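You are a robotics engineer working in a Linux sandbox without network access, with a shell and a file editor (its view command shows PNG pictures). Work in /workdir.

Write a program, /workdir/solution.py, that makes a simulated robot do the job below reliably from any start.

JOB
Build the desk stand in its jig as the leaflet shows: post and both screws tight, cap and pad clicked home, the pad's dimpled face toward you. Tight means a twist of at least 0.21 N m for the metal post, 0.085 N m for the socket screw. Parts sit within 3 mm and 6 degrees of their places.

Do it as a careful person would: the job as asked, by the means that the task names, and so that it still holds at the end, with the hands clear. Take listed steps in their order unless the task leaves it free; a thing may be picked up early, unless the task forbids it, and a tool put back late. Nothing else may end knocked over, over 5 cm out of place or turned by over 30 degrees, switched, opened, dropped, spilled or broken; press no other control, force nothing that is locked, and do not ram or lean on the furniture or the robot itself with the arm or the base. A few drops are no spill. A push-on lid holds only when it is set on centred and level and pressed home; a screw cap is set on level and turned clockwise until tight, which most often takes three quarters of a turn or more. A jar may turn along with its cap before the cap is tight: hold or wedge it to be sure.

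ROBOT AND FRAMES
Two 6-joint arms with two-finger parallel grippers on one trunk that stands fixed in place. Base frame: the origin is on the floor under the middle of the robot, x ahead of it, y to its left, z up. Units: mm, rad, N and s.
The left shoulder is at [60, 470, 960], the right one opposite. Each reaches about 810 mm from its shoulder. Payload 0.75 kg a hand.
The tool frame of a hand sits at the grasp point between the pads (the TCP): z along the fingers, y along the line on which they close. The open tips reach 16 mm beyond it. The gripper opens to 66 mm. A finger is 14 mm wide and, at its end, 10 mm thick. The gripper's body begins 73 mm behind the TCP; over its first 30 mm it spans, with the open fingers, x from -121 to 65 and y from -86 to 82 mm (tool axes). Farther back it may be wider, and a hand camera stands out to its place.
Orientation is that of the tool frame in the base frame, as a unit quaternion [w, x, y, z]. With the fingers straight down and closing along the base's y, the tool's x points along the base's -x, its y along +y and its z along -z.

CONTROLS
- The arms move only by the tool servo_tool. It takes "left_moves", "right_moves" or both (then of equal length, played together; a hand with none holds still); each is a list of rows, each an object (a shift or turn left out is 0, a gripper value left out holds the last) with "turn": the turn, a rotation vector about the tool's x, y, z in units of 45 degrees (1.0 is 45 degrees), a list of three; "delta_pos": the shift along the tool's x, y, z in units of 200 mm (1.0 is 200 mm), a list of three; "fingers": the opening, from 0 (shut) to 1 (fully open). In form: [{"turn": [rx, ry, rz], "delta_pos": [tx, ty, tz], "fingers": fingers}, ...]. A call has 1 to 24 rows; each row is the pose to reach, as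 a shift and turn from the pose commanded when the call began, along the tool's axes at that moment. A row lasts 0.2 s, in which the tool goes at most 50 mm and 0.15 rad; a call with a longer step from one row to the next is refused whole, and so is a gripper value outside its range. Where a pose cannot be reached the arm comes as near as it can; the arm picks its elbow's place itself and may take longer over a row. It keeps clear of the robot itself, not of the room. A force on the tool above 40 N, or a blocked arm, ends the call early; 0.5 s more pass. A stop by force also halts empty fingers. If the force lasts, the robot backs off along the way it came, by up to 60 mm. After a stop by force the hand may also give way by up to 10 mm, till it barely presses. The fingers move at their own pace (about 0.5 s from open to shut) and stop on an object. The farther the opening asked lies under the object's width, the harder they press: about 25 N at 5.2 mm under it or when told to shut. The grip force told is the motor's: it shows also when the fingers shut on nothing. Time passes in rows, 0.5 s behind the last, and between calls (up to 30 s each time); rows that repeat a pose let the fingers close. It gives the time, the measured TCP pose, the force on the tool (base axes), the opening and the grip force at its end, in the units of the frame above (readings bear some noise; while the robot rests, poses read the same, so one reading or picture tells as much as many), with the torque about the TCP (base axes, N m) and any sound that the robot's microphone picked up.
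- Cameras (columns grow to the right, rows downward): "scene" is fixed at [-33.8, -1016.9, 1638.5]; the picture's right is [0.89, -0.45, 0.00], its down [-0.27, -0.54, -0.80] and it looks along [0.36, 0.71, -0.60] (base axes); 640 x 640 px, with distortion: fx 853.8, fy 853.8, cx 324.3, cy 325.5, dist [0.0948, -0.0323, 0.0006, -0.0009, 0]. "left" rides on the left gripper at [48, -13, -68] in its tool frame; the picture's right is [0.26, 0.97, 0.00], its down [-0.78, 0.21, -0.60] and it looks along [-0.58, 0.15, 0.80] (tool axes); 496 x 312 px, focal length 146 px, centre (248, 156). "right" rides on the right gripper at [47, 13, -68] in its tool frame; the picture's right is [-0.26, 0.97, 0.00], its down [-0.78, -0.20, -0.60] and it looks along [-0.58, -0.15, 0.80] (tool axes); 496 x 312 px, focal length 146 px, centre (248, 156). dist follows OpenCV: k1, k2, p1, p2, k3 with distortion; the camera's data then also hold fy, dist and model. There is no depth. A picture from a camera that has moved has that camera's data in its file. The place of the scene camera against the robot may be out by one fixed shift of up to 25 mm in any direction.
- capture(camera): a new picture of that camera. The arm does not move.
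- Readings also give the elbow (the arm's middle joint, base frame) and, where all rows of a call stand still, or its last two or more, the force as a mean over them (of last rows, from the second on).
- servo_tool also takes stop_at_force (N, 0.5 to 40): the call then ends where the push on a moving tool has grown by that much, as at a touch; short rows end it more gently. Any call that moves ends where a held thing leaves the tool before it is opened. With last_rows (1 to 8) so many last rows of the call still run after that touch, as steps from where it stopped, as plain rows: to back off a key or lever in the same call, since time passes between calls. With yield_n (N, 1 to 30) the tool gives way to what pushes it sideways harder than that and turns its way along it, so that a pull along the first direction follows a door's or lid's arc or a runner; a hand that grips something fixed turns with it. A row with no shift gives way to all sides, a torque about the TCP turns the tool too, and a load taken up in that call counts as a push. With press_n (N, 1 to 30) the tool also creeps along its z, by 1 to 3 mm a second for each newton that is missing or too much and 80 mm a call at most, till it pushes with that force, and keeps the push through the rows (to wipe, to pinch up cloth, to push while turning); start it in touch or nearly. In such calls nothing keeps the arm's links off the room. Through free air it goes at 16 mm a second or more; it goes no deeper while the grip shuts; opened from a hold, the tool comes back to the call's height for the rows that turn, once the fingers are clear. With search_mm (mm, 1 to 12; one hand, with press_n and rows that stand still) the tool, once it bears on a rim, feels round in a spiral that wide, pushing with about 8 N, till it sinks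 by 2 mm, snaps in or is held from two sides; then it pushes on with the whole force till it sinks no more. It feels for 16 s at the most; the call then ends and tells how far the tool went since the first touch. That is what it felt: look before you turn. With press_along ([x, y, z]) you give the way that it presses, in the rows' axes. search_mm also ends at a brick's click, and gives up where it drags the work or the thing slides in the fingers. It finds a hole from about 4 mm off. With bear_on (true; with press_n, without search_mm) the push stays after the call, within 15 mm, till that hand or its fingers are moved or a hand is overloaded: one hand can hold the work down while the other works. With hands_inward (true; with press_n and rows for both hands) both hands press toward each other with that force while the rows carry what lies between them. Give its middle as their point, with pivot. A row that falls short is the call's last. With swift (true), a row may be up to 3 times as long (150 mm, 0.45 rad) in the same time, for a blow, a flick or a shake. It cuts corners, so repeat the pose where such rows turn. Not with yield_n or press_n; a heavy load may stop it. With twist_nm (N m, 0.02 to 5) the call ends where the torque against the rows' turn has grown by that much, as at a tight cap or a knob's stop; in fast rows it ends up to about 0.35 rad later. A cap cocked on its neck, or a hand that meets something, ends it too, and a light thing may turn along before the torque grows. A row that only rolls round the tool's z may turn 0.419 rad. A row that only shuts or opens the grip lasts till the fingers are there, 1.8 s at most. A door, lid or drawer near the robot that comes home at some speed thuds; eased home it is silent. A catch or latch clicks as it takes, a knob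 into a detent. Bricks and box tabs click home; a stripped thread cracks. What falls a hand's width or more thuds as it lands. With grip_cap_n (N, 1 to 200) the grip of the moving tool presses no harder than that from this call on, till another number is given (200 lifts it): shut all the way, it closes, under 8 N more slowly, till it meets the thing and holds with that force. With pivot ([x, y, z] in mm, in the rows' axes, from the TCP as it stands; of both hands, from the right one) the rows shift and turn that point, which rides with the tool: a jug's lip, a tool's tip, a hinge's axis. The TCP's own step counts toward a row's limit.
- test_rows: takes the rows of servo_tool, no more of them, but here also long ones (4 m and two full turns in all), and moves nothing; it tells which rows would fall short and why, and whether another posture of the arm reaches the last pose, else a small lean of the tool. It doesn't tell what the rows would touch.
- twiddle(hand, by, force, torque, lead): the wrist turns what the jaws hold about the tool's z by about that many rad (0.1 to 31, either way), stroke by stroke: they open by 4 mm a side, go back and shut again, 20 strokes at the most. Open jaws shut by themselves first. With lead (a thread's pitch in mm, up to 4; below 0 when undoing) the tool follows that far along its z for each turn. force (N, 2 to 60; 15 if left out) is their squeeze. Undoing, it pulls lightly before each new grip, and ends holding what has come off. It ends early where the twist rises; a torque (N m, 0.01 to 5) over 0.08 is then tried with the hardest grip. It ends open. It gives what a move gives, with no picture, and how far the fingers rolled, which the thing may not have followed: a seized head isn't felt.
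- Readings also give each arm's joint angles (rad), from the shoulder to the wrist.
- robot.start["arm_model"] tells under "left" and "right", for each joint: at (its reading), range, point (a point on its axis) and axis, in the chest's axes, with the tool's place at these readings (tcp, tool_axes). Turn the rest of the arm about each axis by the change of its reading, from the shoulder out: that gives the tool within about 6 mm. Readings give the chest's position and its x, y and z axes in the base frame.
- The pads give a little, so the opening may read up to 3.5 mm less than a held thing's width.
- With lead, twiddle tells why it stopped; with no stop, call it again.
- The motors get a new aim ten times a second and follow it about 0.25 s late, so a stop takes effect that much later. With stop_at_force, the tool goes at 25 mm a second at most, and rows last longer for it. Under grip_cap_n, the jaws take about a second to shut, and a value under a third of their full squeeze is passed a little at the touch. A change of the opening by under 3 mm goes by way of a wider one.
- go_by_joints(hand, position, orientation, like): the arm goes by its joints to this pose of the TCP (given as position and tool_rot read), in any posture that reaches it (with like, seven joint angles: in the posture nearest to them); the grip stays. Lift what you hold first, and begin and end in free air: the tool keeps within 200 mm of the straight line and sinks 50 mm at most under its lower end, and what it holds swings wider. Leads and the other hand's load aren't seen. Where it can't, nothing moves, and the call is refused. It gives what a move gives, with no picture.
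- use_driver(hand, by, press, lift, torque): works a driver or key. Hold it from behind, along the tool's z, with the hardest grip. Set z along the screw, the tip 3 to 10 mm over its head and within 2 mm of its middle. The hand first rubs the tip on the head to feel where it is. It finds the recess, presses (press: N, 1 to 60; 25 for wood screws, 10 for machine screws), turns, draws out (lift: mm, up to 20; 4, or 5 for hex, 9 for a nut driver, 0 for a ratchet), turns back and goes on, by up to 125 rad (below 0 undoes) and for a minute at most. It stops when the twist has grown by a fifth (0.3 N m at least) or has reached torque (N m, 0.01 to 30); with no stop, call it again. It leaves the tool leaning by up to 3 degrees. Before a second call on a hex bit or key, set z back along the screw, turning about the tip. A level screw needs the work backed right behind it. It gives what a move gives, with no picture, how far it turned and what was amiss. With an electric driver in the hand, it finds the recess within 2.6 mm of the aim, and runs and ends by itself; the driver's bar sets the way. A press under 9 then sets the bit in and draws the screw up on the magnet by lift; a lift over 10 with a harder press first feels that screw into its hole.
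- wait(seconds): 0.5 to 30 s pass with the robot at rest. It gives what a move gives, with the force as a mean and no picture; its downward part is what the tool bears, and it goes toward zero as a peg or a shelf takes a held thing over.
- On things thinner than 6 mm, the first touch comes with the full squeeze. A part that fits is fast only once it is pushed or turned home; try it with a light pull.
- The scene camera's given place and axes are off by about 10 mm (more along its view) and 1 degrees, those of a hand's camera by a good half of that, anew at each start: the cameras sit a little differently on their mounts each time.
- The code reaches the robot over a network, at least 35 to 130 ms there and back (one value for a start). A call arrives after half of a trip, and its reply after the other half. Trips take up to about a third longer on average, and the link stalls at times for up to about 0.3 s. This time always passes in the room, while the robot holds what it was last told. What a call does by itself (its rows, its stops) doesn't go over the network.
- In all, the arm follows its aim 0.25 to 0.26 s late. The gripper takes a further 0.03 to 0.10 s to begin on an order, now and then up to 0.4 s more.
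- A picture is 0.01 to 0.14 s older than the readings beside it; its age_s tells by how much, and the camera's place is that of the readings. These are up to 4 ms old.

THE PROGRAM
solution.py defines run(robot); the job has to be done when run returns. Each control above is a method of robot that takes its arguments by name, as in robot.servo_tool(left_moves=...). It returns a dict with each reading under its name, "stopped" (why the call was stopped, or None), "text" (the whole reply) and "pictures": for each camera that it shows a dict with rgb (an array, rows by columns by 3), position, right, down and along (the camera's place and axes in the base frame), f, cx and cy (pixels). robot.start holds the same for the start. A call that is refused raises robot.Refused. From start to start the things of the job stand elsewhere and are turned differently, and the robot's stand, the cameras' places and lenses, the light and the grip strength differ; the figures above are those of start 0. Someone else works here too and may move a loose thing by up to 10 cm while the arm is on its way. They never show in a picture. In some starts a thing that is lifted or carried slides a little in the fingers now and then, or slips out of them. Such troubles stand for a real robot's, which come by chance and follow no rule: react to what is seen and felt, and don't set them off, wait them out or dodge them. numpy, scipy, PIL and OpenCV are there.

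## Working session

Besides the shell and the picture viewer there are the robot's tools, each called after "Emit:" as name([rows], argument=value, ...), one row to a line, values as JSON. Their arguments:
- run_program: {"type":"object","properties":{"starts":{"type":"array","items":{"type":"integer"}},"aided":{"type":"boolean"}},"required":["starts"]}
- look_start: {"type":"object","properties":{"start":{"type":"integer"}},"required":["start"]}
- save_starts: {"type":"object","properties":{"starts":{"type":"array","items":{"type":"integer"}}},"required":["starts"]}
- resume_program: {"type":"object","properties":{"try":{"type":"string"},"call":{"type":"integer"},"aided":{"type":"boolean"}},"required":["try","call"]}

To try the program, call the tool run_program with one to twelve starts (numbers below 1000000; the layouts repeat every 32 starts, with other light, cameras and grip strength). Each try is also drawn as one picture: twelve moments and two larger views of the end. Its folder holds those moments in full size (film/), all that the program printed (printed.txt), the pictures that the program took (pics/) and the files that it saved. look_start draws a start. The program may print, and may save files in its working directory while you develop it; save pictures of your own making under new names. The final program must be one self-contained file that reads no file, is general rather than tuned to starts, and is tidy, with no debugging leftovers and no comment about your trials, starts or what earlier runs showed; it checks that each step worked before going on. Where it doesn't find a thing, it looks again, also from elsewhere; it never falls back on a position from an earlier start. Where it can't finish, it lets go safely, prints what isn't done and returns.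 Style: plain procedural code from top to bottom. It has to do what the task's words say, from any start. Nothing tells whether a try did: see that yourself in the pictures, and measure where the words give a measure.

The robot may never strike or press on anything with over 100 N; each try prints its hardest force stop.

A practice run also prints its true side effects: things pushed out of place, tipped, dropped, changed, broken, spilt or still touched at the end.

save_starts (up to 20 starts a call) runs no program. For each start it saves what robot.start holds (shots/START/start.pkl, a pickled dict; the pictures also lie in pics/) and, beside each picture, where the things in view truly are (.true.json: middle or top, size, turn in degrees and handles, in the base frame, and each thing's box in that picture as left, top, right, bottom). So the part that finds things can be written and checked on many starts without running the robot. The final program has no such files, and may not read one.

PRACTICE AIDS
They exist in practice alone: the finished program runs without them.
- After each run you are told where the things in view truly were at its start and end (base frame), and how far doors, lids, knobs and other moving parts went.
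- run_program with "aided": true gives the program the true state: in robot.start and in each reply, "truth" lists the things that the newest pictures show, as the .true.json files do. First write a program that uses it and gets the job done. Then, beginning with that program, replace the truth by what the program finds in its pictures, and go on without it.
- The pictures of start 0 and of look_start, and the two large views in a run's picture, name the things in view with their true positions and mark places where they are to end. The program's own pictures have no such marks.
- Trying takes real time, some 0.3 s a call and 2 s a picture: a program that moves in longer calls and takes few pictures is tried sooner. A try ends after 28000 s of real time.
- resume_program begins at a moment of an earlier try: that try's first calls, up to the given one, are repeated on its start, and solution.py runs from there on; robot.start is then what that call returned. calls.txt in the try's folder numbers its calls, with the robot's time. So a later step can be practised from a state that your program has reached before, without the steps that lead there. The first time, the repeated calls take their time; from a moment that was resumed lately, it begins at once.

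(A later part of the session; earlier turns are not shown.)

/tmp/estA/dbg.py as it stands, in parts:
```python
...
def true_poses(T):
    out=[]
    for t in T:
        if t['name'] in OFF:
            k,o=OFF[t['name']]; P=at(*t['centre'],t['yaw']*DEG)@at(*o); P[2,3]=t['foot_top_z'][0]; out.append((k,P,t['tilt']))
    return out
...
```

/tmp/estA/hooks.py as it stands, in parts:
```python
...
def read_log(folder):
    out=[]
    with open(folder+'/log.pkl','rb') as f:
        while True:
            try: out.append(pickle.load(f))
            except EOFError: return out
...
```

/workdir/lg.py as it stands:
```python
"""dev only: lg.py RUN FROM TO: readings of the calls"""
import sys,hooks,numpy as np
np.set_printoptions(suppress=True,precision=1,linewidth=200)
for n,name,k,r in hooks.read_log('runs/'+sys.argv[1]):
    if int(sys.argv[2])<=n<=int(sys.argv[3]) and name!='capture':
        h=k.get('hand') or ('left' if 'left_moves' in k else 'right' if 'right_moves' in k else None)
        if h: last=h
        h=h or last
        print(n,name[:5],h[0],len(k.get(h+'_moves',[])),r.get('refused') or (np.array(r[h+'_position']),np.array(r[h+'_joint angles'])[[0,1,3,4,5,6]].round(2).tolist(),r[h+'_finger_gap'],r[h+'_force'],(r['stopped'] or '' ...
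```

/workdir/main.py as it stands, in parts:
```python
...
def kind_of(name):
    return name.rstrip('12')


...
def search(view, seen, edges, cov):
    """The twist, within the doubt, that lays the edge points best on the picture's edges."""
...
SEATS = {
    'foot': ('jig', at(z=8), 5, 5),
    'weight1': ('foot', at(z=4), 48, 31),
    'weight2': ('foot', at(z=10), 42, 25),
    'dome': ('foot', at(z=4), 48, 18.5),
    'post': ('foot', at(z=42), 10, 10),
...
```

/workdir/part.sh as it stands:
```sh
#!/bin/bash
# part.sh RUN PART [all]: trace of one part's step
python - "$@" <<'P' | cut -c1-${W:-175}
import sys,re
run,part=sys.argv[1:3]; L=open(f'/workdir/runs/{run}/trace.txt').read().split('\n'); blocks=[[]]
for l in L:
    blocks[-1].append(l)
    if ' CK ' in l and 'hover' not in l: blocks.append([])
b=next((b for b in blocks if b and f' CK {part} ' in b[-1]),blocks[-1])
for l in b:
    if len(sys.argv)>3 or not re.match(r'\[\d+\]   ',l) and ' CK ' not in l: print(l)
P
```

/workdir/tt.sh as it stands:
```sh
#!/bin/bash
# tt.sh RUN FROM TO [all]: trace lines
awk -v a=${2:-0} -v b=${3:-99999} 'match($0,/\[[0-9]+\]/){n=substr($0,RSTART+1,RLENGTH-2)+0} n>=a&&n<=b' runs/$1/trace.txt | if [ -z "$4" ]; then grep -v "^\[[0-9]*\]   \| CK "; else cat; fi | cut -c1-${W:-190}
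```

```bash
cd /workdir; ./tt.sh 042_start28 1640 1735 all | head -50; for s in 24 27; do echo == $s; ./part.sh 042_start$s pad all | tail -32; done
```

```text
[1640]   settle 1 (-0.1 0.0 -0.3) trim (-1.0 -0.5 -0.5) stretch 468
[1641]   look r pad:0.44 in(1.9 -1.1 105.4) lean(0.9 -0.8) (-1.5 1.3 22.4)
[1644]   settle 1 (-0.1 0.1 0.0) trim (-1.0 -0.6 -0.6) stretch 468
[1645]   look r pad:0.44 in(1.9 -1.2 105.4) lean(0.7 -0.9) (-1.4 1.5 22.5)
[1648]   settle 1 (0.4 0.1 0.7) trim (-1.1 -0.7 -1.0) stretch 468
[1649]   look r pad:0.46 in(1.9 -1.2 105.4) lean(0.7 -1.0) (-1.1 1.4 23.4)
[1649] (-0.7 -0.5 19.9) lined (-1.1 1.4 23.4)
s6:3.2 s3:0.3 [1654]   look r pad:0.46 in(1.8 -1.1 105.3) lean(1.1 -0.7) (-0.4 1.7 19.9)
[1660]   settle 2 (-0.0 -0.7 0.6) trim (-1.3 -0.7 -1.2) stretch 465
[1661]   look r pad:0.43 in(1.8 -1.2 105.3) lean(0.6 -1.0) (-1.5 -3.2 23.0)
[1664]   settle 1 (-0.1 -0.2 -0.2) trim (-1.2 -0.6 -1.1) stretch 466
[1665]   look r pad:0.45 in(1.9 -1.3 105.3) lean(0.5 -1.2) (-1.5 -2.5 23.1)
[1668]   settle 1 (-0.2 -0.3 -0.4) trim (-1.1 -0.4 -0.8) stretch 465
[1669]   look r pad:0.43 in(1.9 -1.3 105.2) lean(0.6 -1.0) (-2.2 -2.8 22.6)
[1669] (-0.4 1.7 19.9) lined (-2.2 -2.8 22.6)
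s6:2.7 s3:0.1 [1674]   look r pad:0.45 in(1.8 -1.3 105.2) lean(1.0 -0.7) (-0.4 -2.7 19.6)
[1680]   settle 2 (0.2 -0.3 -0.2) trim (-1.0 -0.7 -1.3) stretch 465
[1681]   look r pad:0.46 in(1.8 -1.3 105.2) lean(0.2 -1.0) (-0.3 -0.0 22.4)
[1684]   settle 1 (0.2 -0.1 0.0) trim (-1.1 -0.6 -1.3) stretch 465
[1685]   look r pad:0.46 in(1.8 -1.3 105.1) lean(-0.0 -1.4) (0.0 -0.0 22.9)
[1688]   settle 1 (0.0 0.0 -0.5) trim (-1.1 -0.6 -1.0) stretch 465
[1689]   look r pad:0.46 in(1.8 -1.3 105.1) lean(0.0 -1.1) (-0.0 -0.1 22.4)
[1689] (-0.4 -2.7 19.6) lined (-0.0 -0.1 22.4)
s6:2.8 s3:-0.1 [1694]   look r pad:0.46 in(1.9 -1.2 105.1) lean(0.4 -0.9) (0.6 0.1 20.0)
[1697]   settle 1 (0.4 0.2 -0.4) trim (-1.3 -0.7 -0.8) stretch 462
[1698]   look r holder:0.23 pad:0.45 in(1.9 -1.2 105.1) lean(-0.1 -1.5) (-2.5 -0.7 22.5)
[1707]   settle 3 (0.3 0.2 1.9) trim (-1.4 -0.9 -0.7) stretch 462
[1708]   look r pad:0.45 in(1.9 -1.3 105.0) lean(-0.1 -1.6) (-3.0 -0.9 25.0)
[1717]   settle 3 (-0.7 -0.5 -1.0) trim (-0.7 -0.3 -0.2) stretch 463
[1718]   look r pad:0.44 in(1.9 -1.3 105.0) lean(0.0 -1.2) (-3.6 -1.3 23.8)
[1718] (0.6 0.1 20.0) lined (-3.6 -1.3 23.8)
s6:3.7 s4:0.4 [1723]   look r pad:0.44 in(2.0 -1.3 105.0) lean(0.5 -0.8) (-1.9 -1.1 19.7)
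[1723] enter pad False (-1.9 -1.1 19.7) gap 7.4 est[ 357 -270  940] err(-4.1 0.4 -0.1) tilt 2 yaw -90/-90
[1725]   look r pad:0.48 in(1.9 -1.2 105.0) lean(-0.3 -1.4) (-3.4 -0.9 47.8)
[1727]   look r pad:0.46 in(1.9 -1.2 105.0) lean(-0.1 -1.4) (-1.0 -0.2 30.4)
[1727] bring pad  (-1.0 -0.2 30.4) gap 7.4 est[ 358 -269  951] err(-3.9 0.9 0.7) tilt 1 yaw -89/-89
[1727] CK pad_hover 2013 2634
[1733]   settle 2 (-0.2 -0.1 1.7) trim (-0.9 -0.4 -0.7) stretch 463
[1734]   look r pad:0.46 in(1.9 -1.3 104.9) lean(-0.1 -1.3) (-1.8 -0.7 26.1)
== 24
[1602] PLAN pad right cost 1.4 tilt 0 w 8  
[1604]   look r pad:0.46
[1606]   look r pad:0.53
[1606] approach pad True 0.53 est[ 608 -435  759] err(-1.9 2.8 -0.1) tilt 0 yaw -89/-89
[1608]   look r pad:0.47
[1617]   settle 3 (0.0 -0.1 0.4) trim (-0.5 1.0 1.4) stretch 559
[1618] grasp pad right gap 7.4 F 33.8
[1620]   look r pad:0.46 in(3.2 -0.1 105.9) lean(0.0 0.4) 
[1620] pick pad   gap 7.4 est[ 608 -434  803] err(-2.7 4.1 -1.1) tilt 0 yaw -89/-89
[1622]   look r pad:0.50 in(3.5 -0.4 105.8) lean(0.4 0.1) (1.0 6.3 47.8)
[1624]   look r pad:0.47 in(3.6 -0.4 105.7) lean(0.4 0.6) (3.0 2.4 32.0)
[1624] bring pad  (3.0 2.4 32.0) gap 7.4 est[ 415 -210  952] err(-2.6 4.6 -2.1) tilt 1 yaw -90/-90
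[1624] CK pad_hover 2031 2529
[1630]   settle 2 (0.6 0.2 -0.0) trim (-0.8 -0.4 -0.2) stretch 530
[1631]   look r screw2:0.05 pad:0.47 in(3.7 -0.4 105.6) lean(0.4 0.5) (2.3 2.0 24.8)
[1637]   settle 2 (0.0 0.1 0.2) trim (-1.0 -0.2 0.1) stretch 530
[1638]   look r pad:0.50 in(3.7 -0.4 105.5) lean(0.6 0.4) (0.8 1.7 25.2)
[1644]   settle 2 (0.2 -0.1 0.7) trim (-0.9 0.2 -0.6) stretch 530
[1645]   look r pad:0.48 in(3.7 -0.4 105.5) lean(0.6 0.4) (1.7 1.3 25.2)
[1645] (3.0 2.4 32.0) lined (1.7 1.3 25.2)
s6:4.5 s4:6.0 [1649] enter pad True (1.3 -0.3 14.8) gap 7.4 est[ 413 -213  935] err(-4.6 2.5 -2.4) tilt 2 yaw -90/-90
[1652] glide (0.2 -0.5 4.8)
s4:2.3 s4:3.8 s4:1.3 [1659] go_by_joints  snap, pop F [-6.3, -5.3, 5.0] gap 7.4 (0.3 -0.7 -2.5)
s4:0.5 [1660] press_home pad True (1.2 -0.8 -3.0) gap 7.4 est[ 413 -214  917] err(-4.1 1.9 -2.1) tilt 2 yaw -90/-90
[1661] servo_tool  snap F [-2.3, -2.4, 0.2] gap 22.3 
[1663]   look r pad:0.48
[1663] shows_seated pad True 0.48 lie(-0.1 0.8 0.9 1.3 -2.7 -0.4) est[ 413 -213  921] err(-3.3 3.9 1.9) tilt 0 yaw -90/-90
[1663] let_go pad True  est[ 413 -213  921] err(-3.3 3.9 1.9) tilt 0 yaw -90/-90
[1663] CK pad 2067 2588
== 27
[1454] PLAN pad right cost 1.1 tilt 0 w 8  
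[1456]   look r pad:0.57
[1458]   look r cap:0.04 holder:0.00 pad:0.59
[1458] approach pad True 0.59 est[ 531 -467  759] err(3.3 -3.0 -0.1) tilt 0 yaw -89/-89
[1460]   look r jig:0.00 sleeve:0.05 collar:0.02 arm:0.00 holder:0.00 pad:0.60
[1466]   settle 2 (0.8 -0.2 0.2) trim (-1.9 0.3 -1.0) stretch 483
[1467] grasp pad right gap 7.2 F 29.7
[1469]   look r cap:0.12 arm:0.09 holder:0.18 pad:0.53 in(3.1 0.2 106.4) lean(0.0 0.4) 
[1469] pick pad   gap 7.2 est[ 531 -469  804] err(3.0 -3.6 0.6) tilt 0 yaw -90/-89
[1471]   look r pad:0.51 in(2.8 -0.1 106.6) lean(-0.6 0.0) (-1.3 -2.1 48.4)
[1473]   look r pad:0.50 in(2.7 -0.1 106.8) lean(-0.6 -0.1) (0.6 -0.8 30.7)
[1473] bring pad  (0.6 -0.8 30.7) gap 7.2 est[ 369 -270  952] err(4.9 -0.6 -2.0) tilt 1 yaw -91/-90
[1473] CK pad_hover 1773 2225
[1479]   settle 2 (0.0 0.3 0.4) trim (-1.6 -0.3 -1.1) stretch 470
[1480]   look r pad:0.49 in(2.6 -0.1 107.0) lean(-0.7 0.0) (0.1 -0.9 24.9)
[1483]   settle 1 (-0.1 0.1 0.6) trim (-1.5 -0.4 -1.4) stretch 470
[1484]   look r pad:0.50 in(2.6 -0.1 107.2) lean(-0.6 0.1) (0.1 -1.0 25.2)
[1487]   settle 1 (-0.1 0.1 -0.2) trim (-1.5 -0.4 -1.3) stretch 470
[1488]   look r pad:0.50 in(2.5 -0.2 107.3) lean(-0.7 0.0) (0.0 -1.2 24.4)
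[1488] (0.6 -0.8 30.7) lined (0.0 -1.2 24.4)
s6:7.2 s2:1.1 [1492] enter pad True (0.3 -0.4 16.1) gap 7.2 est[ 369 -269  937] err(4.6 -0.3 -1.6) tilt 1 yaw -90/-90
[1495] glide (0.9 0.5 6.0)
s4:4.2 s4:1.9 s4:3.2 [1502] go_by_joints  snap F [-5.3, -4.0, 4.8] gap 7.2 (1.1 0.3 -3.3)
s4:0.8 [1503] press_home pad True (1.7 0.4 -4.2) gap 7.2 est[ 370 -268  917] err(4.1 -0.5 -1.9) tilt 1 yaw -90/-90
[1506]   look r pad:0.44
[1506] shows_seated pad True 0.44 lie(-0.2 0.1 -0.1 -1.4 -0.3 0.1) est[ 369 -269  921] err(3.6 -0.7 2.2) tilt 0 yaw -90/-90
[1506] let_go pad True  est[ 369 -269  921] err(3.6 -0.7 2.2) tilt 0 yaw -90/-90
[1506] CK pad 1802 2269
```

```bash
cd /workdir; ls runs/042_start28/o_1[6-9]* runs/042_start2[47]/o_*pad*; R=042 C='(120,0,380,200)' S=2 N=3 T=pad,holder python mp.py 28:1715 28:1751 28:1975 28:1977
```

```text
runs/042_start24/o_1620_pick_pad.jpg
runs/042_start24/o_1624_bring_pad.jpg
runs/042_start24/o_1663_seated_pad.jpg
runs/042_start27/o_1469_pick_pad.jpg
runs/042_start27/o_1473_bring_pad.jpg
runs/042_start27/o_1506_seated_pad.jpg
runs/042_start28/o_1727_bring_pad.jpg
runs/042_start28/o_1989_set_down_pad.jpg
runs/042_start28/o_1996_close_pad.jpg
042_start28 1718 [('pad holde', [365, -250, 924], 0, -90), ('sample ch', [360, -271, 1005], 1, -89)]
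042_start28 1751 [('pad holde', [365, -250, 924], 0, -90), ('sample ch', [362, -271, 1006], 1, -90)]
042_start28 1975 [('pad holde', [365, -249, 924], 0, -90), ('sample ch', [357, -271, 1002], 1, -90)]
042_start28 1977 [('pad holde', [365, -249, 924], 0, -90), ('sample ch', [539, -400, 864], 1, -99)]
```

View /workdir/v/a.png

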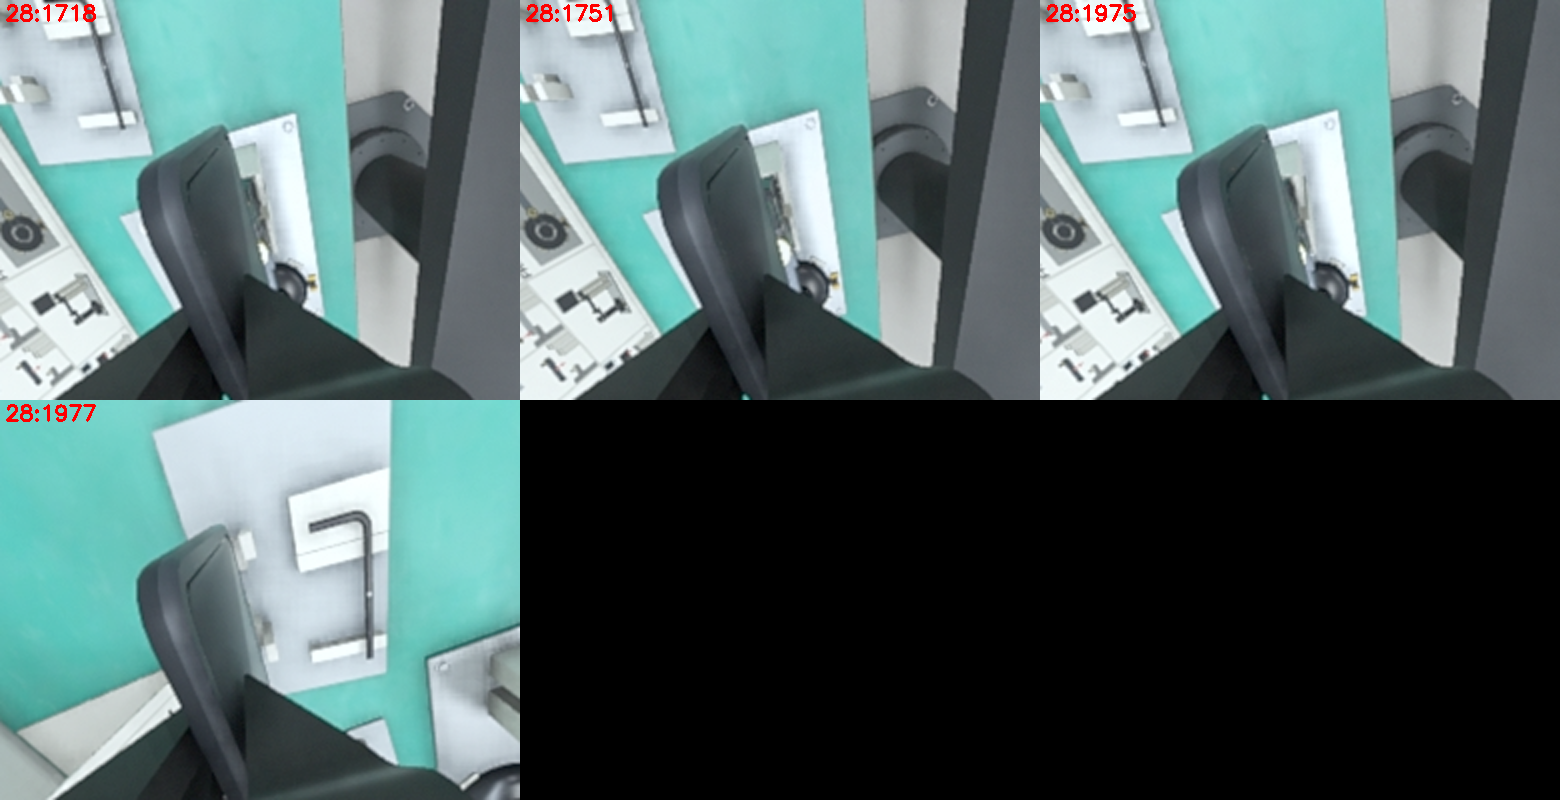

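View /workdir/runs/042_start28/o_1727_bring_pad.jpg

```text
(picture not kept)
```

```bash
cd /workdir; cat t21.py; cat hooks.py; cat dbg.py; ./tt.sh 042_start28 1490 1600 | grep -v "^s" | head -40
```

```text
"""dev: replay 040 and dump the close looks"""
import sys,os,pickle,copy; os.environ['OPENBLAS_NUM_THREADS']='1'; sys.path.insert(0,'/workdir'); os.environ['NOSHOT']='1'
import main as M, hooks, numpy as np, tracer as tr, sol_short as S
from main import state,things
s=int(sys.argv[1]); run=f'/workdir/runs/040_start{s}'
os.makedirs(f'/tmp/r{s}',exist_ok=True); os.chdir(f'/tmp/r{s}')
k=pickle.load(open(run+'/ck_survey.pkl','rb'))[2]
R=hooks.Replay(run,k); tr.restore(R,run+'/ck_survey.pkl')
dump=[]
g=M.backing
def b(name,pose,views,doubt=(2.5,5)):
    r=g(name,pose,views,doubt)
    if doubt[0]==1: dump.append((s,R.n,r,pose,copy.deepcopy({k:v for k,v in state.items() if k not in('robot','mat','reply')}),copy.deepcopy(things),views))
    return r
M.backing=b
try:
    for k in (0,1): S.attempt(S.nylon,'nylon%d'%(k+1),(2*s+k)%6)
    if s%3==0 and 'nylon2' in things: S.attempt(S.flat,'nylon2')
    S.attempt(S.drop,'screw1'); S.attempt(S.raising,'screw1')
except hooks.Diverged as e: print('diverged',e)
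pickle.dump(dump,open(f'/tmp/close_{s}.pkl','wb')); print(s,len(dump),R.n)
"""dev only: records calls, replays them offline"""
import pickle, os, json, cv2, numpy as np
from PIL import Image
class Refused(Exception): pass
class Recorder:
    def __init__(s,robot,first=0):
        s.robot=robot; s.start=robot.start; s.Refused=robot.Refused; s.n=first; s.file=open('log.pkl','wb'); s.truth=robot.start.get('truth')
        s.dump('start',{},robot.start)
    def dump(s,name,k,r):
        if r is not None:
            r=dict(r)
            if r.get('pictures') and name!='start': r['pictures']={c:dict(p,rgb=None,png=cv2.imencode('.png',p['rgb'],[cv2.IMWRITE_PNG_COMPRESSION,1])[1]) for c,p in r['pictures'].items()}
        pickle.dump((s.n,name,k,r),s.file); s.file.flush()
    def __getattr__(s,name):
        def call(**k):
            s.n+=1
            try: r=getattr(s.robot,name)(**k)
            except s.Refused as e:
                s.dump(name,k,{'refused':str(e)}); raise
            if r.get('truth'): s.truth=r['truth']
            s.dump(name,k,r); return r
        return call
def read_log(folder):
    out=[]
    with open(folder+'/log.pkl','rb') as f:
        while True:
            try: out.append(pickle.load(f))
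            except EOFError: return out
def with_rgb(folder,n,r):
    r=dict(r)
    if r.get('pictures'):
        r['pictures']={c:(p if p['rgb'] is not None else dict(p,rgb=cv2.imdecode(p['png'],1))) for c,p in r['pictures'].items()}
    return r
class Diverged(BaseException): pass
class Replay:
    Refused=Refused
    def __init__(s,folder,after=None):
        s.folder=folder; s.log=read_log(folder); s.start=s.log[0][3]; s.i=0; s.n=s.log[0][0]; s.truth=s.start.get('truth')
        if after is not None: s.i=[l[0] for l in s.log].index(after); s.n=after
    def __getattr__(s,name):
        def call(**k):
            s.i+=1
            if s.i>=len(s.log) or s.log[s.i][1]!=name: raise Diverged(s.n)
            s.n,_,_,r=s.log[s.i]
            if 'refused' in r: raise Refused(r['refused'])
            if r.get('truth'): s.truth=r['truth']
            return with_rgb(s.folder,s.n,r)
        return call
import numpy as np, cv2, pickle, copy, time
import main as M
from main import *
from dev import sheet, truth, load
np.set_printoptions(suppress=True,precision=2,linewidth=170)
OFF={'foot plate':('foot',(0,6,-26)),'base dome':('dome',(0,0,-16.5)),'grip sleeve':('sleeve',(0,0,-40)),'metal post':('post',(0,0,-55.5)),'arm collar':('collar',(-20.5,0,-15.25)),'swivel arm':('arm',(-44.5,0,-16)),'pad holder':('holder',(-17,0,-16)),'post cap':('cap',(0,0,-7.5)),'sample charging pad':('pad',(0,0,-61.5)),'steel weight':('weight',(0,0,-3)),'nylon washer':('nylon',(0,0,-1)),'brass cup washer':('cup',(0,0,-2.75)),'socket screw':('screw',(0,0,-9))}
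def true_poses(T):
    out=[]
    for t in T:
        if t['name'] in OFF:
            k,o=OFF[t['name']]; P=at(*t['centre'],t['yaw']*DEG)@at(*o); P[2,3]=t['foot_top_z'][0]; out.append((k,P,t['tilt']))
    return out
def overlay(view,names=None,S=3,crop=None,extra=()):
    im=cv2.resize((255*(view['rgb']/255)**.7).astype(np.uint8),None,fx=S,fy=S,interpolation=cv2.INTER_CUBIC)
    cam=locate_camera(view['hand'])[0]
    for n,T in [(n,pose_of(n)) for n in (names or list(things)) if n in things]+list(extra):
        P=visible_edges(view,cam,n,T)[0]
        for u in (project(view,apply(invert(cam)@T,P))+.5)*S-.5: cv2.circle(im,(int(u[0]*8),int(u[1]*8)),7,(255,0,0),-1,cv2.LINE_AA,3)
    c,_=cv2.findContours((~view['free']).astype(np.uint8),cv2.RETR_LIST,cv2.CHAIN_APPROX_NONE)
    for k in c: cv2.polylines(im,[k*S+S//2],True,(0,80,255),1)
    return im if crop is None else im[crop[1]*S:crop[3]*S,crop[0]*S:crop[2]*S]
class Fake:
    def __init__(s,start): s.start=start
[1493] approach pad True 0.43 est[ 534 -399  759] err(-3.6 0.0 -0.3) tilt 0 yaw -99/-100
[1502] grasp pad right gap 7.4 F 33.1
[1504] pick pad   gap 7.4 est[ 534 -399  804] err(-3.9 0.4 0.5) tilt 0 yaw -99/-99
[1508] bring pad  (0.1 -0.9 30.6) gap 7.4 est[ 360 -269  950] err(-4.5 -0.2 -1.3) tilt 0 yaw -90/-90
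[1526] (0.1 -0.9 30.6) lined (-1.5 -0.8 23.8)
[1549] (-1.0 -0.5 19.8) lined (-2.0 -0.4 23.1)
[1566] (-1.5 -0.2 20.0) lined (-1.1 0.6 24.1)
[1589] (-0.8 0.7 19.9) lined (-1.9 -1.9 23.0)
```

```bash
cd /workdir; cat > rel2.py <<'E'
"""dev: rel2.py RUN A B part seat dx : true offset of a part from its seat at each picture, next to the trace's estimate"""
import sys,re,os; os.environ['OPENBLAS_NUM_THREADS']='1'
import hooks,dbg,numpy as np
from main import *
run,a,b,part,base=sys.argv[1:6]; a,b=int(a),int(b); place=SEATS[part][1]
est={}
for l in open(f'runs/{run}/trace.txt'):
    m=re.search(r'\[(\d+)\]\s+look .*lean(\(.*?\)) (\(.*\))',l)
    if m: est[int(m[1])]=m[2]+' '+m[3]
for n,name,k,r in hooks.read_log('runs/'+run):
    if a<=n<=b and name=='capture' and r.get('truth'):
        P={k:(T,t) for k,T,t in dbg.true_poses(r['truth']) if T[2,3]>757}
        if kind_of(part) in P and kind_of(base) in P:
            print(n,'true',(P[kind_of(part)][0]-P[kind_of(base)][0]@place)[:3,3].round(1),'tilt',P[kind_of(part)][1],P[kind_of(base)][1],'est',est.get(n))
E
python rel2.py 042_start28 1506 1730 pad holder | awk 'NR%2==1'; python rel2.py 042_start24 1620 1665 pad holder;  python rel2.py 042_start27 1470 1510 pad holder
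```

```text
1506 true [-4.  -1.  49.5] tilt 0 0 est (-0.4 -0.2) (-3.7 -1.4 49.4)
1515 true [-2.   0.  24.5] tilt 1 0 est (-0.2 -0.3) (-1.5 -0.2 24.3)
1526 true [-2.  -1.  24.5] tilt 1 0 est (-0.0 -0.2) (-1.5 -0.8 23.8)
1535 true [-1.   0.  23.5] tilt 1 0 est (0.1 -0.5) (-1.0 -0.1 23.0)
1549 true [-2.   0.  23.5] tilt 1 0 est (0.4 -0.3) (-2.0 -0.4 23.1)
1558 true [-1.   0.  23.5] tilt 1 0 est (0.4 -0.3) (-1.2 0.1 22.7)
1566 true [-1.   0.  24.5] tilt 1 0 est (0.5 -0.5) (-1.1 0.6 24.1)
1578 true [-1.  -3.  22.5] tilt 2 0 est (0.7 -0.7) (-1.4 -1.5 22.5)
1589 true [-1.  -3.  23.5] tilt 2 0 est (0.8 -0.5) (-1.9 -1.9 23.0)
1601 true [-2.  -2.  22.5] tilt 2 0 est (1.0 -0.6) (-3.0 -0.6 22.1)
1612 true [-1.  -2.  24.5] tilt 2 0 est (1.0 -0.6) (-2.4 -0.3 23.9)
1621 true [ 0.  -2.  22.5] tilt 2 0 est (0.9 -0.8) (-0.6 -0.9 22.6)
1632 true [ 0.  -2.  22.5] tilt 2 0 est (0.9 -0.6) (-1.2 -0.9 22.3)
1641 true [-1.  -1.  22.5] tilt 2 0 est (0.9 -0.8) (-1.5 1.3 22.4)
1649 true [-1.  -1.  23.5] tilt 2 0 est (0.7 -1.0) (-1.1 1.4 23.4)
1661 true [-1.  -6.  23.5] tilt 2 0 est (0.6 -1.0) (-1.5 -3.2 23.0)
1669 true [-2.  -5.  22.5] tilt 2 0 est (0.6 -1.0) (-2.2 -2.8 22.6)
1681 true [-1.  -2.  22.5] tilt 1 0 est (0.2 -1.0) (-0.3 -0.0 22.4)
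1689 true [-1.  -3.  22.5] tilt 1 0 est (0.0 -1.1) (-0.0 -0.1 22.4)
1698 true [-4.  -3.  22.5] tilt 2 0 est (-0.1 -1.5) (-2.5 -0.7 22.5)
1718 true [-5.  -4.  23.5] tilt 1 0 est (0.0 -1.2) (-3.6 -1.3 23.8)
1725 true [-5.  -4.  47.5] tilt 1 0 est (-0.3 -1.4) (-3.4 -0.9 47.8)
1620 true [ 196.3 -221.  -115.5] tilt 0 0 est None
1622 true [ 1.3  5.  51.5] tilt 1 0 est (0.4 0.1) (1.0 6.3 47.8)
1624 true [ 3.3  2.  34.5] tilt 1 0 est (0.4 0.6) (3.0 2.4 32.0)
1631 true [ 2.3  1.  27.5] tilt 1 0 est (0.4 0.5) (2.3 2.0 24.8)
1638 true [ 1.3  1.  28.5] tilt 1 0 est (0.6 0.4) (0.8 1.7 25.2)
1645 true [ 1.3  1.  28.5] tilt 1 0 est (0.6 0.4) (1.7 1.3 25.2)
1663 true [ 1.   0.  -0.5] tilt 0 0 est None
1471 true [-3.  -2.  52.5] tilt 0 0 est (-0.6 0.0) (-1.3 -2.1 48.4)
1473 true [-1.  -1.  34.5] tilt 1 0 est (-0.6 -0.1) (0.6 -0.8 30.7)
1480 true [-2.  -1.  28.5] tilt 1 0 est (-0.7 0.0) (0.1 -0.9 24.9)
1484 true [-2.  -1.  29.5] tilt 1 0 est (-0.6 0.1) (0.1 -1.0 25.2)
1488 true [-2.  -1.  28.5] tilt 1 0 est (-0.7 0.0) (0.0 -1.2 24.4)
1506 true [ 0.   0.  -0.5] tilt 0 0 est None
```

```bash
cd /workdir; grep -n "grasp holder\|shows_seated holder\|tighten screw2" runs/042_start2[478]/trace.txt | cut -c1-150
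```

```text
runs/042_start24/trace.txt:540:[1269] grasp holder right gap 16.9 F 32.9
runs/042_start24/trace.txt:553:[1296] shows_seated holder True 0.53 lie(-0.5 -0.5 0.0 -0.8 -0.6 -0.0) est[ 411 -179  907] err(-4.1 4.0 -1.0) tilt 0 ya
runs/042_start24/trace.txt:710:[1602] tighten screw2   est[ 413 -179  915] err(-2.5 -84.2 15.9) tilt 0
runs/042_start27/trace.txt:498:[1082] grasp holder right gap 17.0 F 30.1
runs/042_start27/trace.txt:518:[1128] shows_seated holder True 0.66 lie(-0.4 -0.2 -0.2 -0.8 -1.4 -0.3) est[ 368 -234  908] err(3.4 -2.4 0.2) tilt 0 ya
runs/042_start27/trace.txt:656:[1454] tighten screw2   est[ 369 -235  916] err(4.4 -1.4 0.2) tilt 0
runs/042_start28/trace.txt:545:[1187] grasp holder right gap 16.8 F 33.0
runs/042_start28/trace.txt:562:[1222] shows_seated holder True 0.55 lie(0.7 0.2 1.8 -0.7 -0.2 -0.4) est[ 360 -234  908] err(-5.0 0.7 -0.2) tilt 0 yaw 
runs/042_start28/trace.txt:691:[1489] tighten screw2   est[ 360 -234  914] err(-4.6 0.2 -1.6) tilt 0
```

```bash
cd /workdir; R=042 C='(190,40,310,150)' S=4 N=3 G=.55 python mp.py 24:1296 27:1128 28:1222 24:1602 27:1454 28:1489
```

```text
(no output)
```

View /workdir/v/a.png

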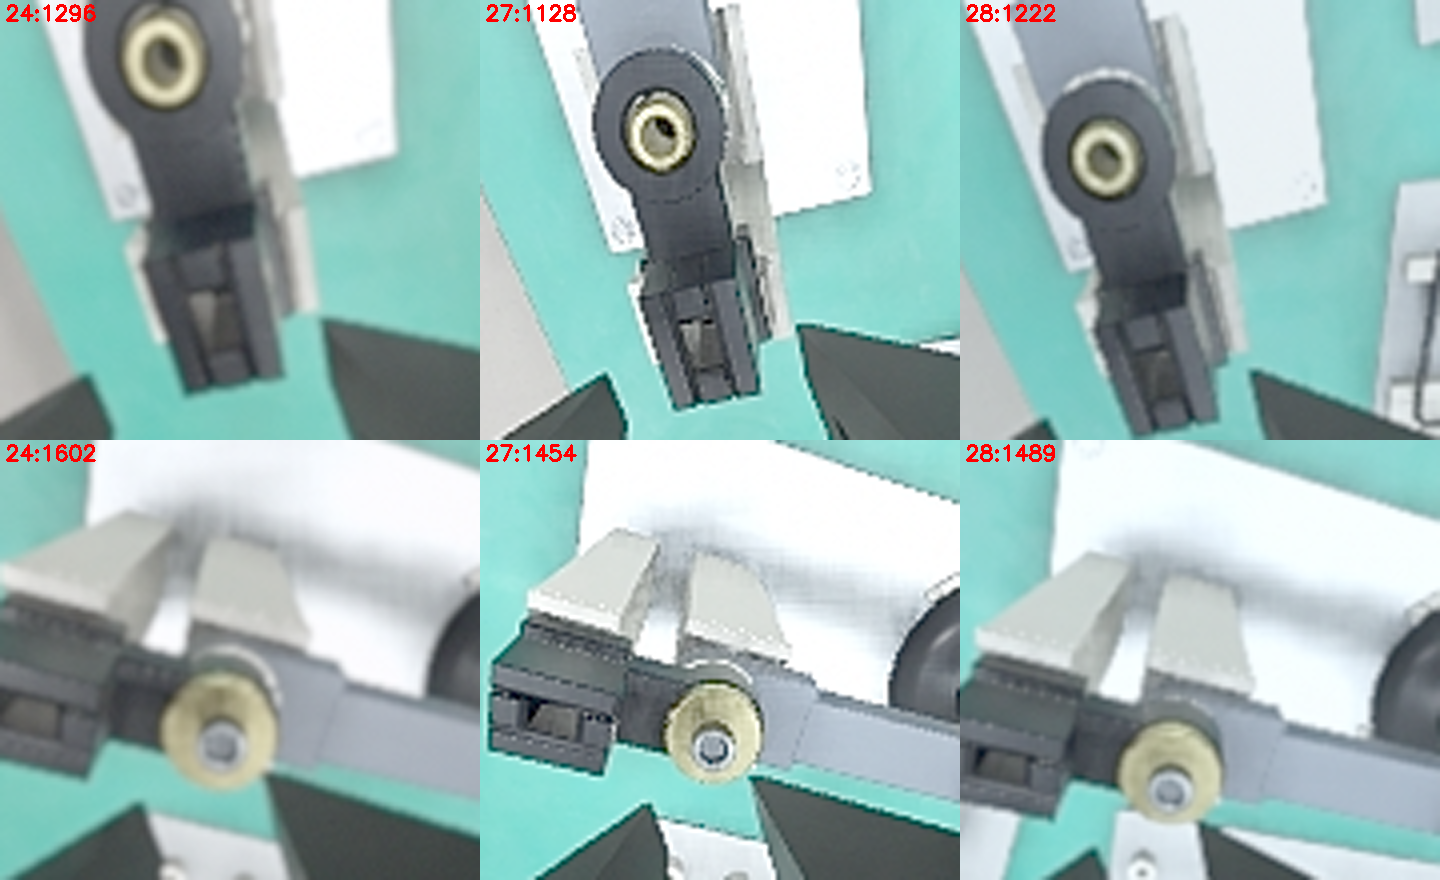

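```bash
cd /workdir; W=170 ./tt.sh 042_start29 395 680 all | grep -v "settle" | head -110
```

```text
[398]   look l sleeve:0.57 in(17.1 0.4 75.1) lean(-0.1 0.1) (0.4 -1.5 84.9)
[402]   look l sleeve:0.55 in(17.1 0.4 75.1) lean(-0.2 0.1) (0.6 -1.3 84.2)
[402] (1.0 -1.5 87.8) lined (0.6 -1.3 84.2)
s6:6.1 s2:2.5 [406] enter sleeve True (-0.6 1.3 75.6) gap 38.4 est[356   7 870] err(-7.7 2.0 -1.1) tilt 1
[409] glide (-0.5 -0.0 58.4)
[412] glide (0.4 0.2 44.6)
[415] glide (0.4 -0.2 30.4)
[418] glide (0.4 -0.2 16.4)
[421] glide (0.4 -0.3 9.4)
s6:6.4 s6:3.7 s4:0.0 [427] lower sleeve True (-0.2 1.1 -0.7) gap 38.4 est[357   7 794] err(-8.3 1.7 -1.4) tilt 0
[430]   look l sleeve:0.49
[430] shows_seated sleeve True 0.49 lie(-0.2 0.0 -0.9 -0.4 1.4 45.0) est[357   6 793] err(-7.9 0.8 -1.7) tilt 0
[430] let_go sleeve True  est[357   6 793] err(-7.9 0.8 -1.7) tilt 0
[430] CK sleeve 562 686
[430] PLAN collar right cost 3.0 tilt 6 w 42  
[433]   look r collar:0.48
[435]   look r collar:0.48
[435] approach collar True 0.48 est[453 -48 750] err(-8.3 1.4 -0.0) tilt 0 yaw -113/-113
[437]   look r collar:0.45
[441] grasp collar right gap 39.6 F 21.0
[443]   look r collar:0.48 in(3.5 -0.0 18.0) lean(-0.3 0.1) 
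[443] pick collar   gap 39.6 est[453 -47 775] err(-8.4 1.8 0.4) tilt 0 yaw -113/-113
[445]   look r collar:0.19 in(3.6 -0.0 17.9) lean(0.2 -0.3) (0.9 -0.0 60.0)
[447]   look r collar:0.14 in(3.6 -0.0 17.9) lean(-1.4 -1.7) (3.7 4.0 55.7)
[447] bring collar  (3.7 4.0 55.7) gap 39.9 est[360  10 931] err(-6.4 -3.4 60.4) tilt 62 yaw -90/-69
[447] CK collar_hover 590 716
[454]   look r collar:0.18 in(3.6 -0.0 17.9) lean(-2.0 -2.6) (2.4 1.9 52.0)
[464]   look r collar:0.18 in(3.6 -0.0 17.8) lean(-1.7 -2.2) (0.7 0.1 51.5)
[474]   look r collar:0.17 in(3.6 -0.0 17.8) lean(-1.6 -2.2) (1.3 0.8 51.0)
[474] (3.7 4.0 55.7) lined (1.3 0.8 51.0)
s6:0.1 [477] (3.8 2.8 50.9) wiggle 4.2: 1.3 (6.9 6.7 49.7)
[478] (6.9 6.7 49.7) wiggle 7.0: 11.7 (8.3 6.1 38.0)
s6:4.4 s6:4.0 s5:3.5 [484] enter collar True (9.8 6.8 26.1) gap 39.8 est[367  13 902] err(-6.0 -5.4 59.8) tilt 78 yaw -90/-56
[487] glide (4.7 1.8 25.3)
s6:2.2 s3:1.9 [492] (11.7 8.6 21.3) wiggle 4.2: 1.2 (14.6 11.5 20.0)
s3:0.1 [495] (14.8 11.8 19.9) wiggle 7.0: 4.4 (14.1 13.3 15.5)
s4:2.9 s3:0.7 [500]   look r sleeve:0.25 collar:0.20 in(3.6 -0.0 17.8) lean(-3.1 -3.5) 
[500] lower collar False  gap 39.8 est[370  21 887] err(-6.8 -4.5 59.2) tilt 80 yaw -90/-54
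[502]   look r collar:0.20 in(3.6 -0.0 17.8) lean(-0.1 -0.6) (-0.3 0.7 61.5)
[504]   look r collar:0.20 in(3.6 -0.0 17.8) lean(-0.7 -1.4) (2.6 2.6 51.2)
[504] bring collar  (2.6 2.6 51.2) gap 39.8 est[360   8 927] err(-5.9 -5.3 59.8) tilt 77 yaw -90/-57
[504] CK collar_hover 657 852
[511]   look r collar:0.19 in(3.6 -0.0 17.8) lean(-1.5 -2.4) (0.4 -0.2 51.3)
[521]   look r collar:0.18 in(3.6 -0.0 17.8) lean(-1.7 -2.1) (0.9 0.7 50.9)
[531]   look r collar:0.19 in(3.6 -0.0 17.8) lean(-1.6 -2.1) (0.8 0.4 51.0)
[531] (2.6 2.6 51.2) lined (0.8 0.4 51.0)
s6:0.9 [534] (3.2 2.5 50.1) wiggle 4.2: 0.8 (7.0 6.5 49.3)
s2:0.4 [537] (7.9 7.7 48.9) wiggle 7.0: 10.3 (7.5 7.0 38.5)
s6:0.7 s5:5.8 s6:6.4 [543] enter collar True (8.4 8.2 25.6) gap 39.8 est[366  13 901] err(-5.7 -5.6 59.1) tilt 78 yaw -89/-56
[546] glide (4.0 2.9 24.9)
s6:2.6 s3:2.0 [551] (11.4 11.0 20.4) wiggle 4.2: 0.7 (13.9 12.8 19.6)
s3:0.3 [554]  wiggle 7.0: 6.6 
s6:2.6 s3:1.1 [559]   look r collar:0.20 in(3.6 -0.0 17.8) lean(-3.0 -3.7) 
[559] lower collar False  gap 39.8 est[373  21 884] err(-6.1 -4.8 58.2) tilt 81 yaw -90/-54
[559] !! Trouble: the collar did not go home
[561]   look r collar:0.13 in(3.6 -0.0 17.8) lean(-0.8 -0.8) 
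s6:-0.0 [573]   look r tray:0.06 collar:0.33
[573] set_down collar   est[454 -50 750] err(-8.3 1.4 -0.0) tilt 0 yaw -117/-84
[573] PLAN collar right cost 2.6 tilt 12 w 42  
[575]   look r collar:0.32
[576]   look r collar:0.33
[578]   look r collar:0.33
[578] approach collar False 0.33 est[454 -50 750] err(-8.3 1.7 -0.1) tilt 0 yaw -117/-84
[580]   look r 
[582]   look r sleeve:0.00
[582] seen_close collar False [454. -50. 750.] 30 31  
[585]   look r 
[587]   look r 
[589]   look r 
[591]   look r 
[593]   look r 
[596]   look r 
[598]   look r 
[598] seen_close collar True [452. -50. 750.] 48 48  est[453 -50 750] err(-8.6 1.5 -0.0) tilt 0 yaw -84/-84
[598] find_again collar   est[453 -50 750] err(-8.6 1.5 -0.0) tilt 0 yaw -84/-84
[598] PLAN collar right cost 4.7 tilt 18 w 42  
[600]   look r collar:0.51
[602]   look r collar:0.50
[602] approach collar True 0.50 est[453 -50 750] err(-8.7 1.2 0.0) tilt 0 yaw -84/-84
[604]   look r collar:0.44
[620] grasp collar right gap 40.7 F 20.9
[622]   look r collar:0.42 in(9.6 -0.3 24.8) lean(-0.1 -0.4) 
[622] pick collar   gap 40.8 est[444 -48 774] err(-7.8 1.0 0.2) tilt 0 yaw -77/-77
[624]   look r collar:0.47 in(9.8 -0.4 24.4) lean(0.1 -0.3) (-5.8 2.9 56.9)
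[626]   look r collar:0.45 in(9.8 -0.4 24.3) lean(-0.1 -0.2) (-1.2 0.7 40.0)
[626] bring collar  (-1.2 0.7 40.0) gap 40.8 est[355   5 916] err(-7.4 0.8 -0.3) tilt 1 yaw -89/-89
[626] CK collar_hover 820 1050
[633]   look r collar:0.44 in(9.8 -0.3 24.3) lean(0.2 -0.2) (-0.2 -0.2 32.1)
[633] (-1.2 0.7 40.0) lined (-0.2 -0.2 32.1)
s6:3.4 s4:4.1 [637] enter collar True (0.7 -0.6 24.6) gap 40.8 est[357   4 900] err(-7.8 0.5 0.3) tilt 1 yaw -90/-90
[640] glide (0.8 -0.3 10.8)
s6:3.5 s4:4.2 s4:2.1 s2:0.1 [648] lower collar True (1.4 -0.1 1.0) gap 40.8 est[358   5 877] err(-7.0 0.1 -0.3) tilt 1 yaw -90/-90
[651]   look r collar:0.43
[651] shows_seated collar True 0.43 lie(-0.3 0.4 0.7 0.6 0.8 0.3) est[357   5 876] err(-8.1 0.4 0.4) tilt 1 yaw -89/-90
[651] let_go collar True  est[357   5 876] err(-8.1 0.4 0.4) tilt 1 yaw -89/-90
[651] CK collar 844 1081
[651] PLAN cap right cost 3.1 tilt 6 w 39.2  
[653]   look r cap:0.61
[655]   look r cap:0.57
[655] approach cap True 0.57 est[ 300 -428  750] err(-5.7 0.7 -0.0) tilt 0
[657]   look r cap:0.51
[664] grasp cap right gap 38.2 F 20.7
[666]   look r cap:0.62 in(2.7 -0.0 18.6) lean(-3.3 -0.7) 
[666] pick cap   gap 38.2 est[ 303 -428  776] err(-5.3 0.7 -0.3) tilt 0
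[668]   look r cap:0.59 in(2.5 -0.0 18.7) lean(-0.7 -1.6) (-1.0 2.5 41.3)
[670]   look r cap:0.54 in(2.6 -0.0 18.7) lean(-0.2 -0.1) (0.3 1.5 16.6)
[670] bring cap  (0.3 1.5 16.6) gap 38.2 est[357   6 913] err(-9.0 1.1 1.6) tilt 4
[670] CK cap_hover 871 1102
[677]   look r cap:0.52 in(2.7 -0.1 18.6) lean(0.1 0.8) (-1.3 1.1 12.6)
```

```bash
cd /workdir; R=042 C='(130,0,370,190)' S=2 N=3 T=collar python mp.py 29:443 29:445 29:447; python lg.py 042_start29 441 447
```

```text
042_start29 443 [('arm colla', [453, -68, 790], 0, -113)]
042_start29 445 [('arm colla', [372, -8, 919], 64, -66)]
042_start29 447 [('arm colla', [374, -6, 918], 62, -69)]
441 servo r 2 (array([459.3, -45.7, 769.5]), [0.82, 0.97, 0.99, -0.01, 1.07, 0.48], 39.6, [3.7, 5.2, 7.6], '')
442 servo r 7 (array([458.8, -46.1, 794.8]), [0.82, 0.93, 0.98, -0.01, 1.12, 0.47], 39.6, [1.8, 2.2, -5.5], '')
444 servo r 12 (array([361.9,   8.5, 955.4]), [1.0, 0.72, 0.84, 0.02, 1.47, 0.23], 39.8, [0.2, -1.2, -4.0], '')
446 servo r 7 (array([364.6,  12. , 950.8]), [1.0, 0.7, 0.88, 0.0, 1.41, 0.25], 39.9, [3.1, 4.2, 19.5], '')
```

View /workdir/v/a.png

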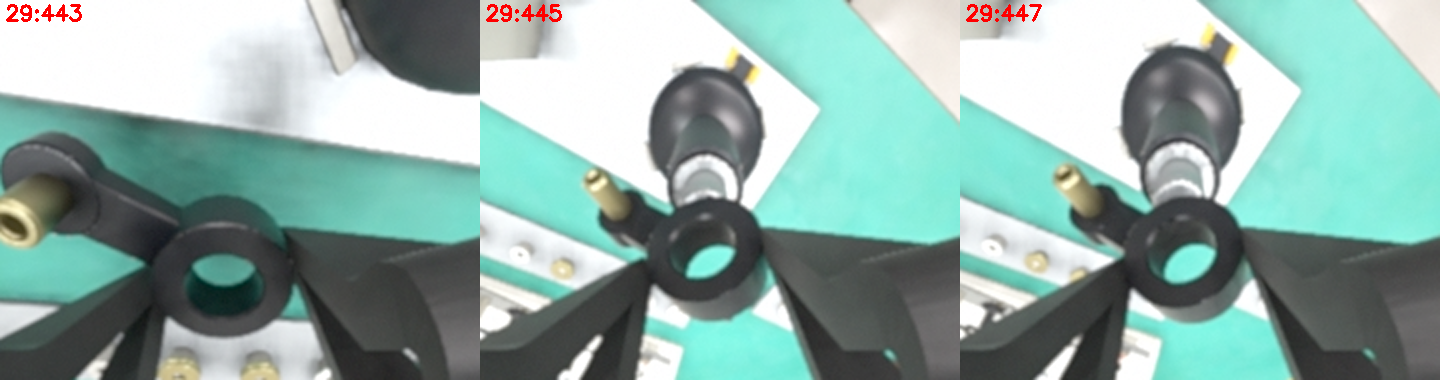

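```bash
cd /workdir; python - <<'E'
import re,glob,collections,numpy as np
D=collections.defaultdict(list)
for f in sorted(glob.glob('runs/042_start*/trace.txt')):
    s=f.split('start')[1][:2]; held=None; seq=[]
    for l in open(f):
        m=re.search(r'grasp (\w+) ',l)
        if m: held=m[1]; seq=[]; D[held.rstrip('12')].append((s,seq))
        m=re.search(r'(\w+):([\d.]+) in\(',l)
        if m and m[1]==held: seq.append(float(m[2]))
for k,v in D.items():
    print(k,' '.join('%s:%.0f/%.0f'%(s,100*q[0],100*min(q)) for s,q in v if q))
E
W=170 ./tt.sh 042_start29 680 960 | head -70
```

```text
foot 22:59/59 23:61/61 23:54/54 24:57/57 25:58/58 26:60/60 27:55/55 28:54/54 29:63/63 30:66/66 30:65/65 31:55/54
weight 22:48/48 22:43/43 23:41/41 23:46/45 24:46/46 24:45/45 25:48/42 25:45/45 25:45/45 25:45/45 26:44/44 26:36/36 27:50/47 27:48/36 28:43/38 28:42/41 29:40/40 29:47/46 30:54/44 30:51/51 31:37/37 31:35/35
dome 22:42/42 23:55/55 24:48/42 26:39/39 27:59/59 28:57/56 29:55/49 31:54/49
post 22:50/47 23:44/44 24:53/53 26:35/35 27:48/48 28:40/40 29:36/36 31:25/25
sleeve 22:68/67 23:59/59 24:65/65 27:65/65 28:60/60 29:56/55 31:53/51
collar 22:55/51 23:52/52 24:42/42 24:59/59 27:54/54 28:50/44 29:48/13 29:42/42 31:52/52
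cap 22:61/57 23:77/66 24:56/49 27:75/70 28:61/52 29:62/46 31:63/52
nylon 22:35/35 22:49/49 23:42/42 23:58/45 24:54/54 24:44/44 27:49/49 27:45/45 28:50/50 28:54/44 29:47/47 31:47/44
arm 22:43/43 23:48/45 24:35/35 27:46/46 28:45/45 29:42/41 29:38/38 31:38/38
cup 22:68/60 23:51/51 24:60/46 24:52/52 27:60/52 27:53/50 28:51/47 28:53/44 31:56/47
screw 23:45/45 24:35/26 24:55/54 25:63/51 26:47/47 27:49/40 27:52/52 27:47/34 28:47/43 28:46/39 28:33/33 31:42/42
holder 24:55/53 27:67/65 28:49/49
pad 24:46/46 27:53/49 28:43/43
[697] (0.3 1.5 16.6) lined (-0.6 1.0 13.6)
s6:8.4 s2:0.3 [701] enter cap True (-0.1 0.0 4.9) gap 38.2 est[357   5 901] err(-8.2 -0.4 0.8) tilt 3
s4:2.1 s4:0.4 s4:0.6 s4:0.1 s4:0.1 [712] go_by_joints  snap F [-7.0, -10.9, 10.8] gap 38.2 (0.9 1.4 1.6)
s4:1.0 [713] press_home cap True (1.2 1.3 0.7) gap 38.2 est[358   6 897] err(-7.9 -0.1 -0.4) tilt 1
[716] shows_seated cap True 0.56 lie(-0.5 -0.0 0.2 0.1 -0.3 135.2) est[357   6 896] err(-8.8 0.6 -0.9) tilt 0
[716] let_go cap True  est[357   6 896] err(-8.8 0.6 -0.9) tilt 0
[716] PLAN nylon1 left cost 5.2 tilt 18 w 24  
[721] approach nylon1 True 0.52 est[526  67 766] err(-8.5 1.8 0.1) tilt 0
[727] grasp nylon1 left gap 23.2 F 5.2
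[729] pick nylon1   gap 23.2 est[526  66 790] err(-8.5 1.0 0.5) tilt 1
[733] bring nylon1  (-0.5 -0.9 26.8) gap 23.2 est[359 -46 913] err(-8.3 -0.2 -0.4) tilt 2
[751] (-0.5 -0.9 26.8) lined (0.7 -0.9 21.6)
s6:2.5 s2:3.5 s4:3.4 [757] enter nylon1 True (-0.8 1.4 12.1) gap 23.2 est[358 -43 898] err(-8.5 0.7 0.5) tilt 3
[760] shows_seated nylon1 True 0.55 lie(0.2 -0.2 0.1 0.4 -0.2 -14.6) est[359 -45 887] err(-7.7 0.2 -1.4) tilt 1
[760] let_go nylon1 True  est[359 -45 887] err(-7.7 0.2 -1.4) tilt 1
[760] PLAN arm right cost 3.3 tilt 12 w 17.5  
[765] approach arm True 0.50 est[ 625 -467  750] err(-6.1 1.9 0.0) tilt 0 yaw 71/71
[777] grasp arm right gap 16.9 F 21.3
[779] pick arm   gap 16.9 est[ 625 -467  775] err(-5.1 1.9 1.1) tilt 0 yaw 71/70
[784] bring arm  (-0.8 2.4 27.4) gap 16.9 est[359 -42 916] err(-7.6 0.3 -0.1) tilt 0 yaw -92/-92
[802] (-0.8 2.4 27.4) lined (-0.5 0.7 19.3)
s6:2.0 [805]   look r arm:0.44 in(-32.0 0.3 10.9) lean(-0.2 -1.0) (-0.4 0.5 17.2)
[817] (-0.4 0.5 17.2) lined (-0.6 1.1 19.0)
[819] wait  pop F [-0.2, -2.2, 3.6] gap 16.9 (0.2 0.3 16.1)
s6:2.7 s3:0.5 [822]   look r arm:0.44 in(-32.0 0.4 10.8) lean(-0.2 -0.4) (-0.4 0.8 15.1)
[837] (-0.4 0.8 15.1) lined (-0.1 1.5 19.1)
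s6:2.5 s3:-0.0 [842]   look r arm:0.44 in(-32.0 0.5 10.7) lean(0.2 -0.4) (-0.1 1.5 15.8)
[860] (-0.1 1.5 15.8) lined (-1.1 0.1 18.6)
s6:1.7 [863]   look r arm:0.45 in(-32.0 0.4 11.0) lean(0.5 0.2) (-1.3 0.1 16.5)
[887] (-1.3 0.1 16.5) lined (-1.3 1.4 19.6)
s6:2.5 s2:0.1 [892]   look r arm:0.45 in(-32.1 0.5 11.1) lean(0.2 0.2) (-1.0 1.5 16.1)
[919] (-1.0 1.5 16.1) lined (0.5 0.9 19.5)
s6:2.2 s2:0.1 [924]   look r arm:0.46 in(-31.9 0.5 10.5) lean(-0.2 0.0) (0.5 1.0 17.0)
[942] (0.5 1.0 17.0) lined (-0.9 3.0 18.4)
s6:0.6 [945]   look r arm:0.42 in(-31.9 0.5 10.5) lean(-0.3 0.5) (-0.5 3.2 17.3)
[952] (-0.5 3.2 17.3) lined (-0.3 -1.4 19.0)
s6:1.7 [955]   look r arm:0.45 in(-31.8 0.6 10.4) lean(-0.1 -0.3) (0.1 -1.7 16.6)
```

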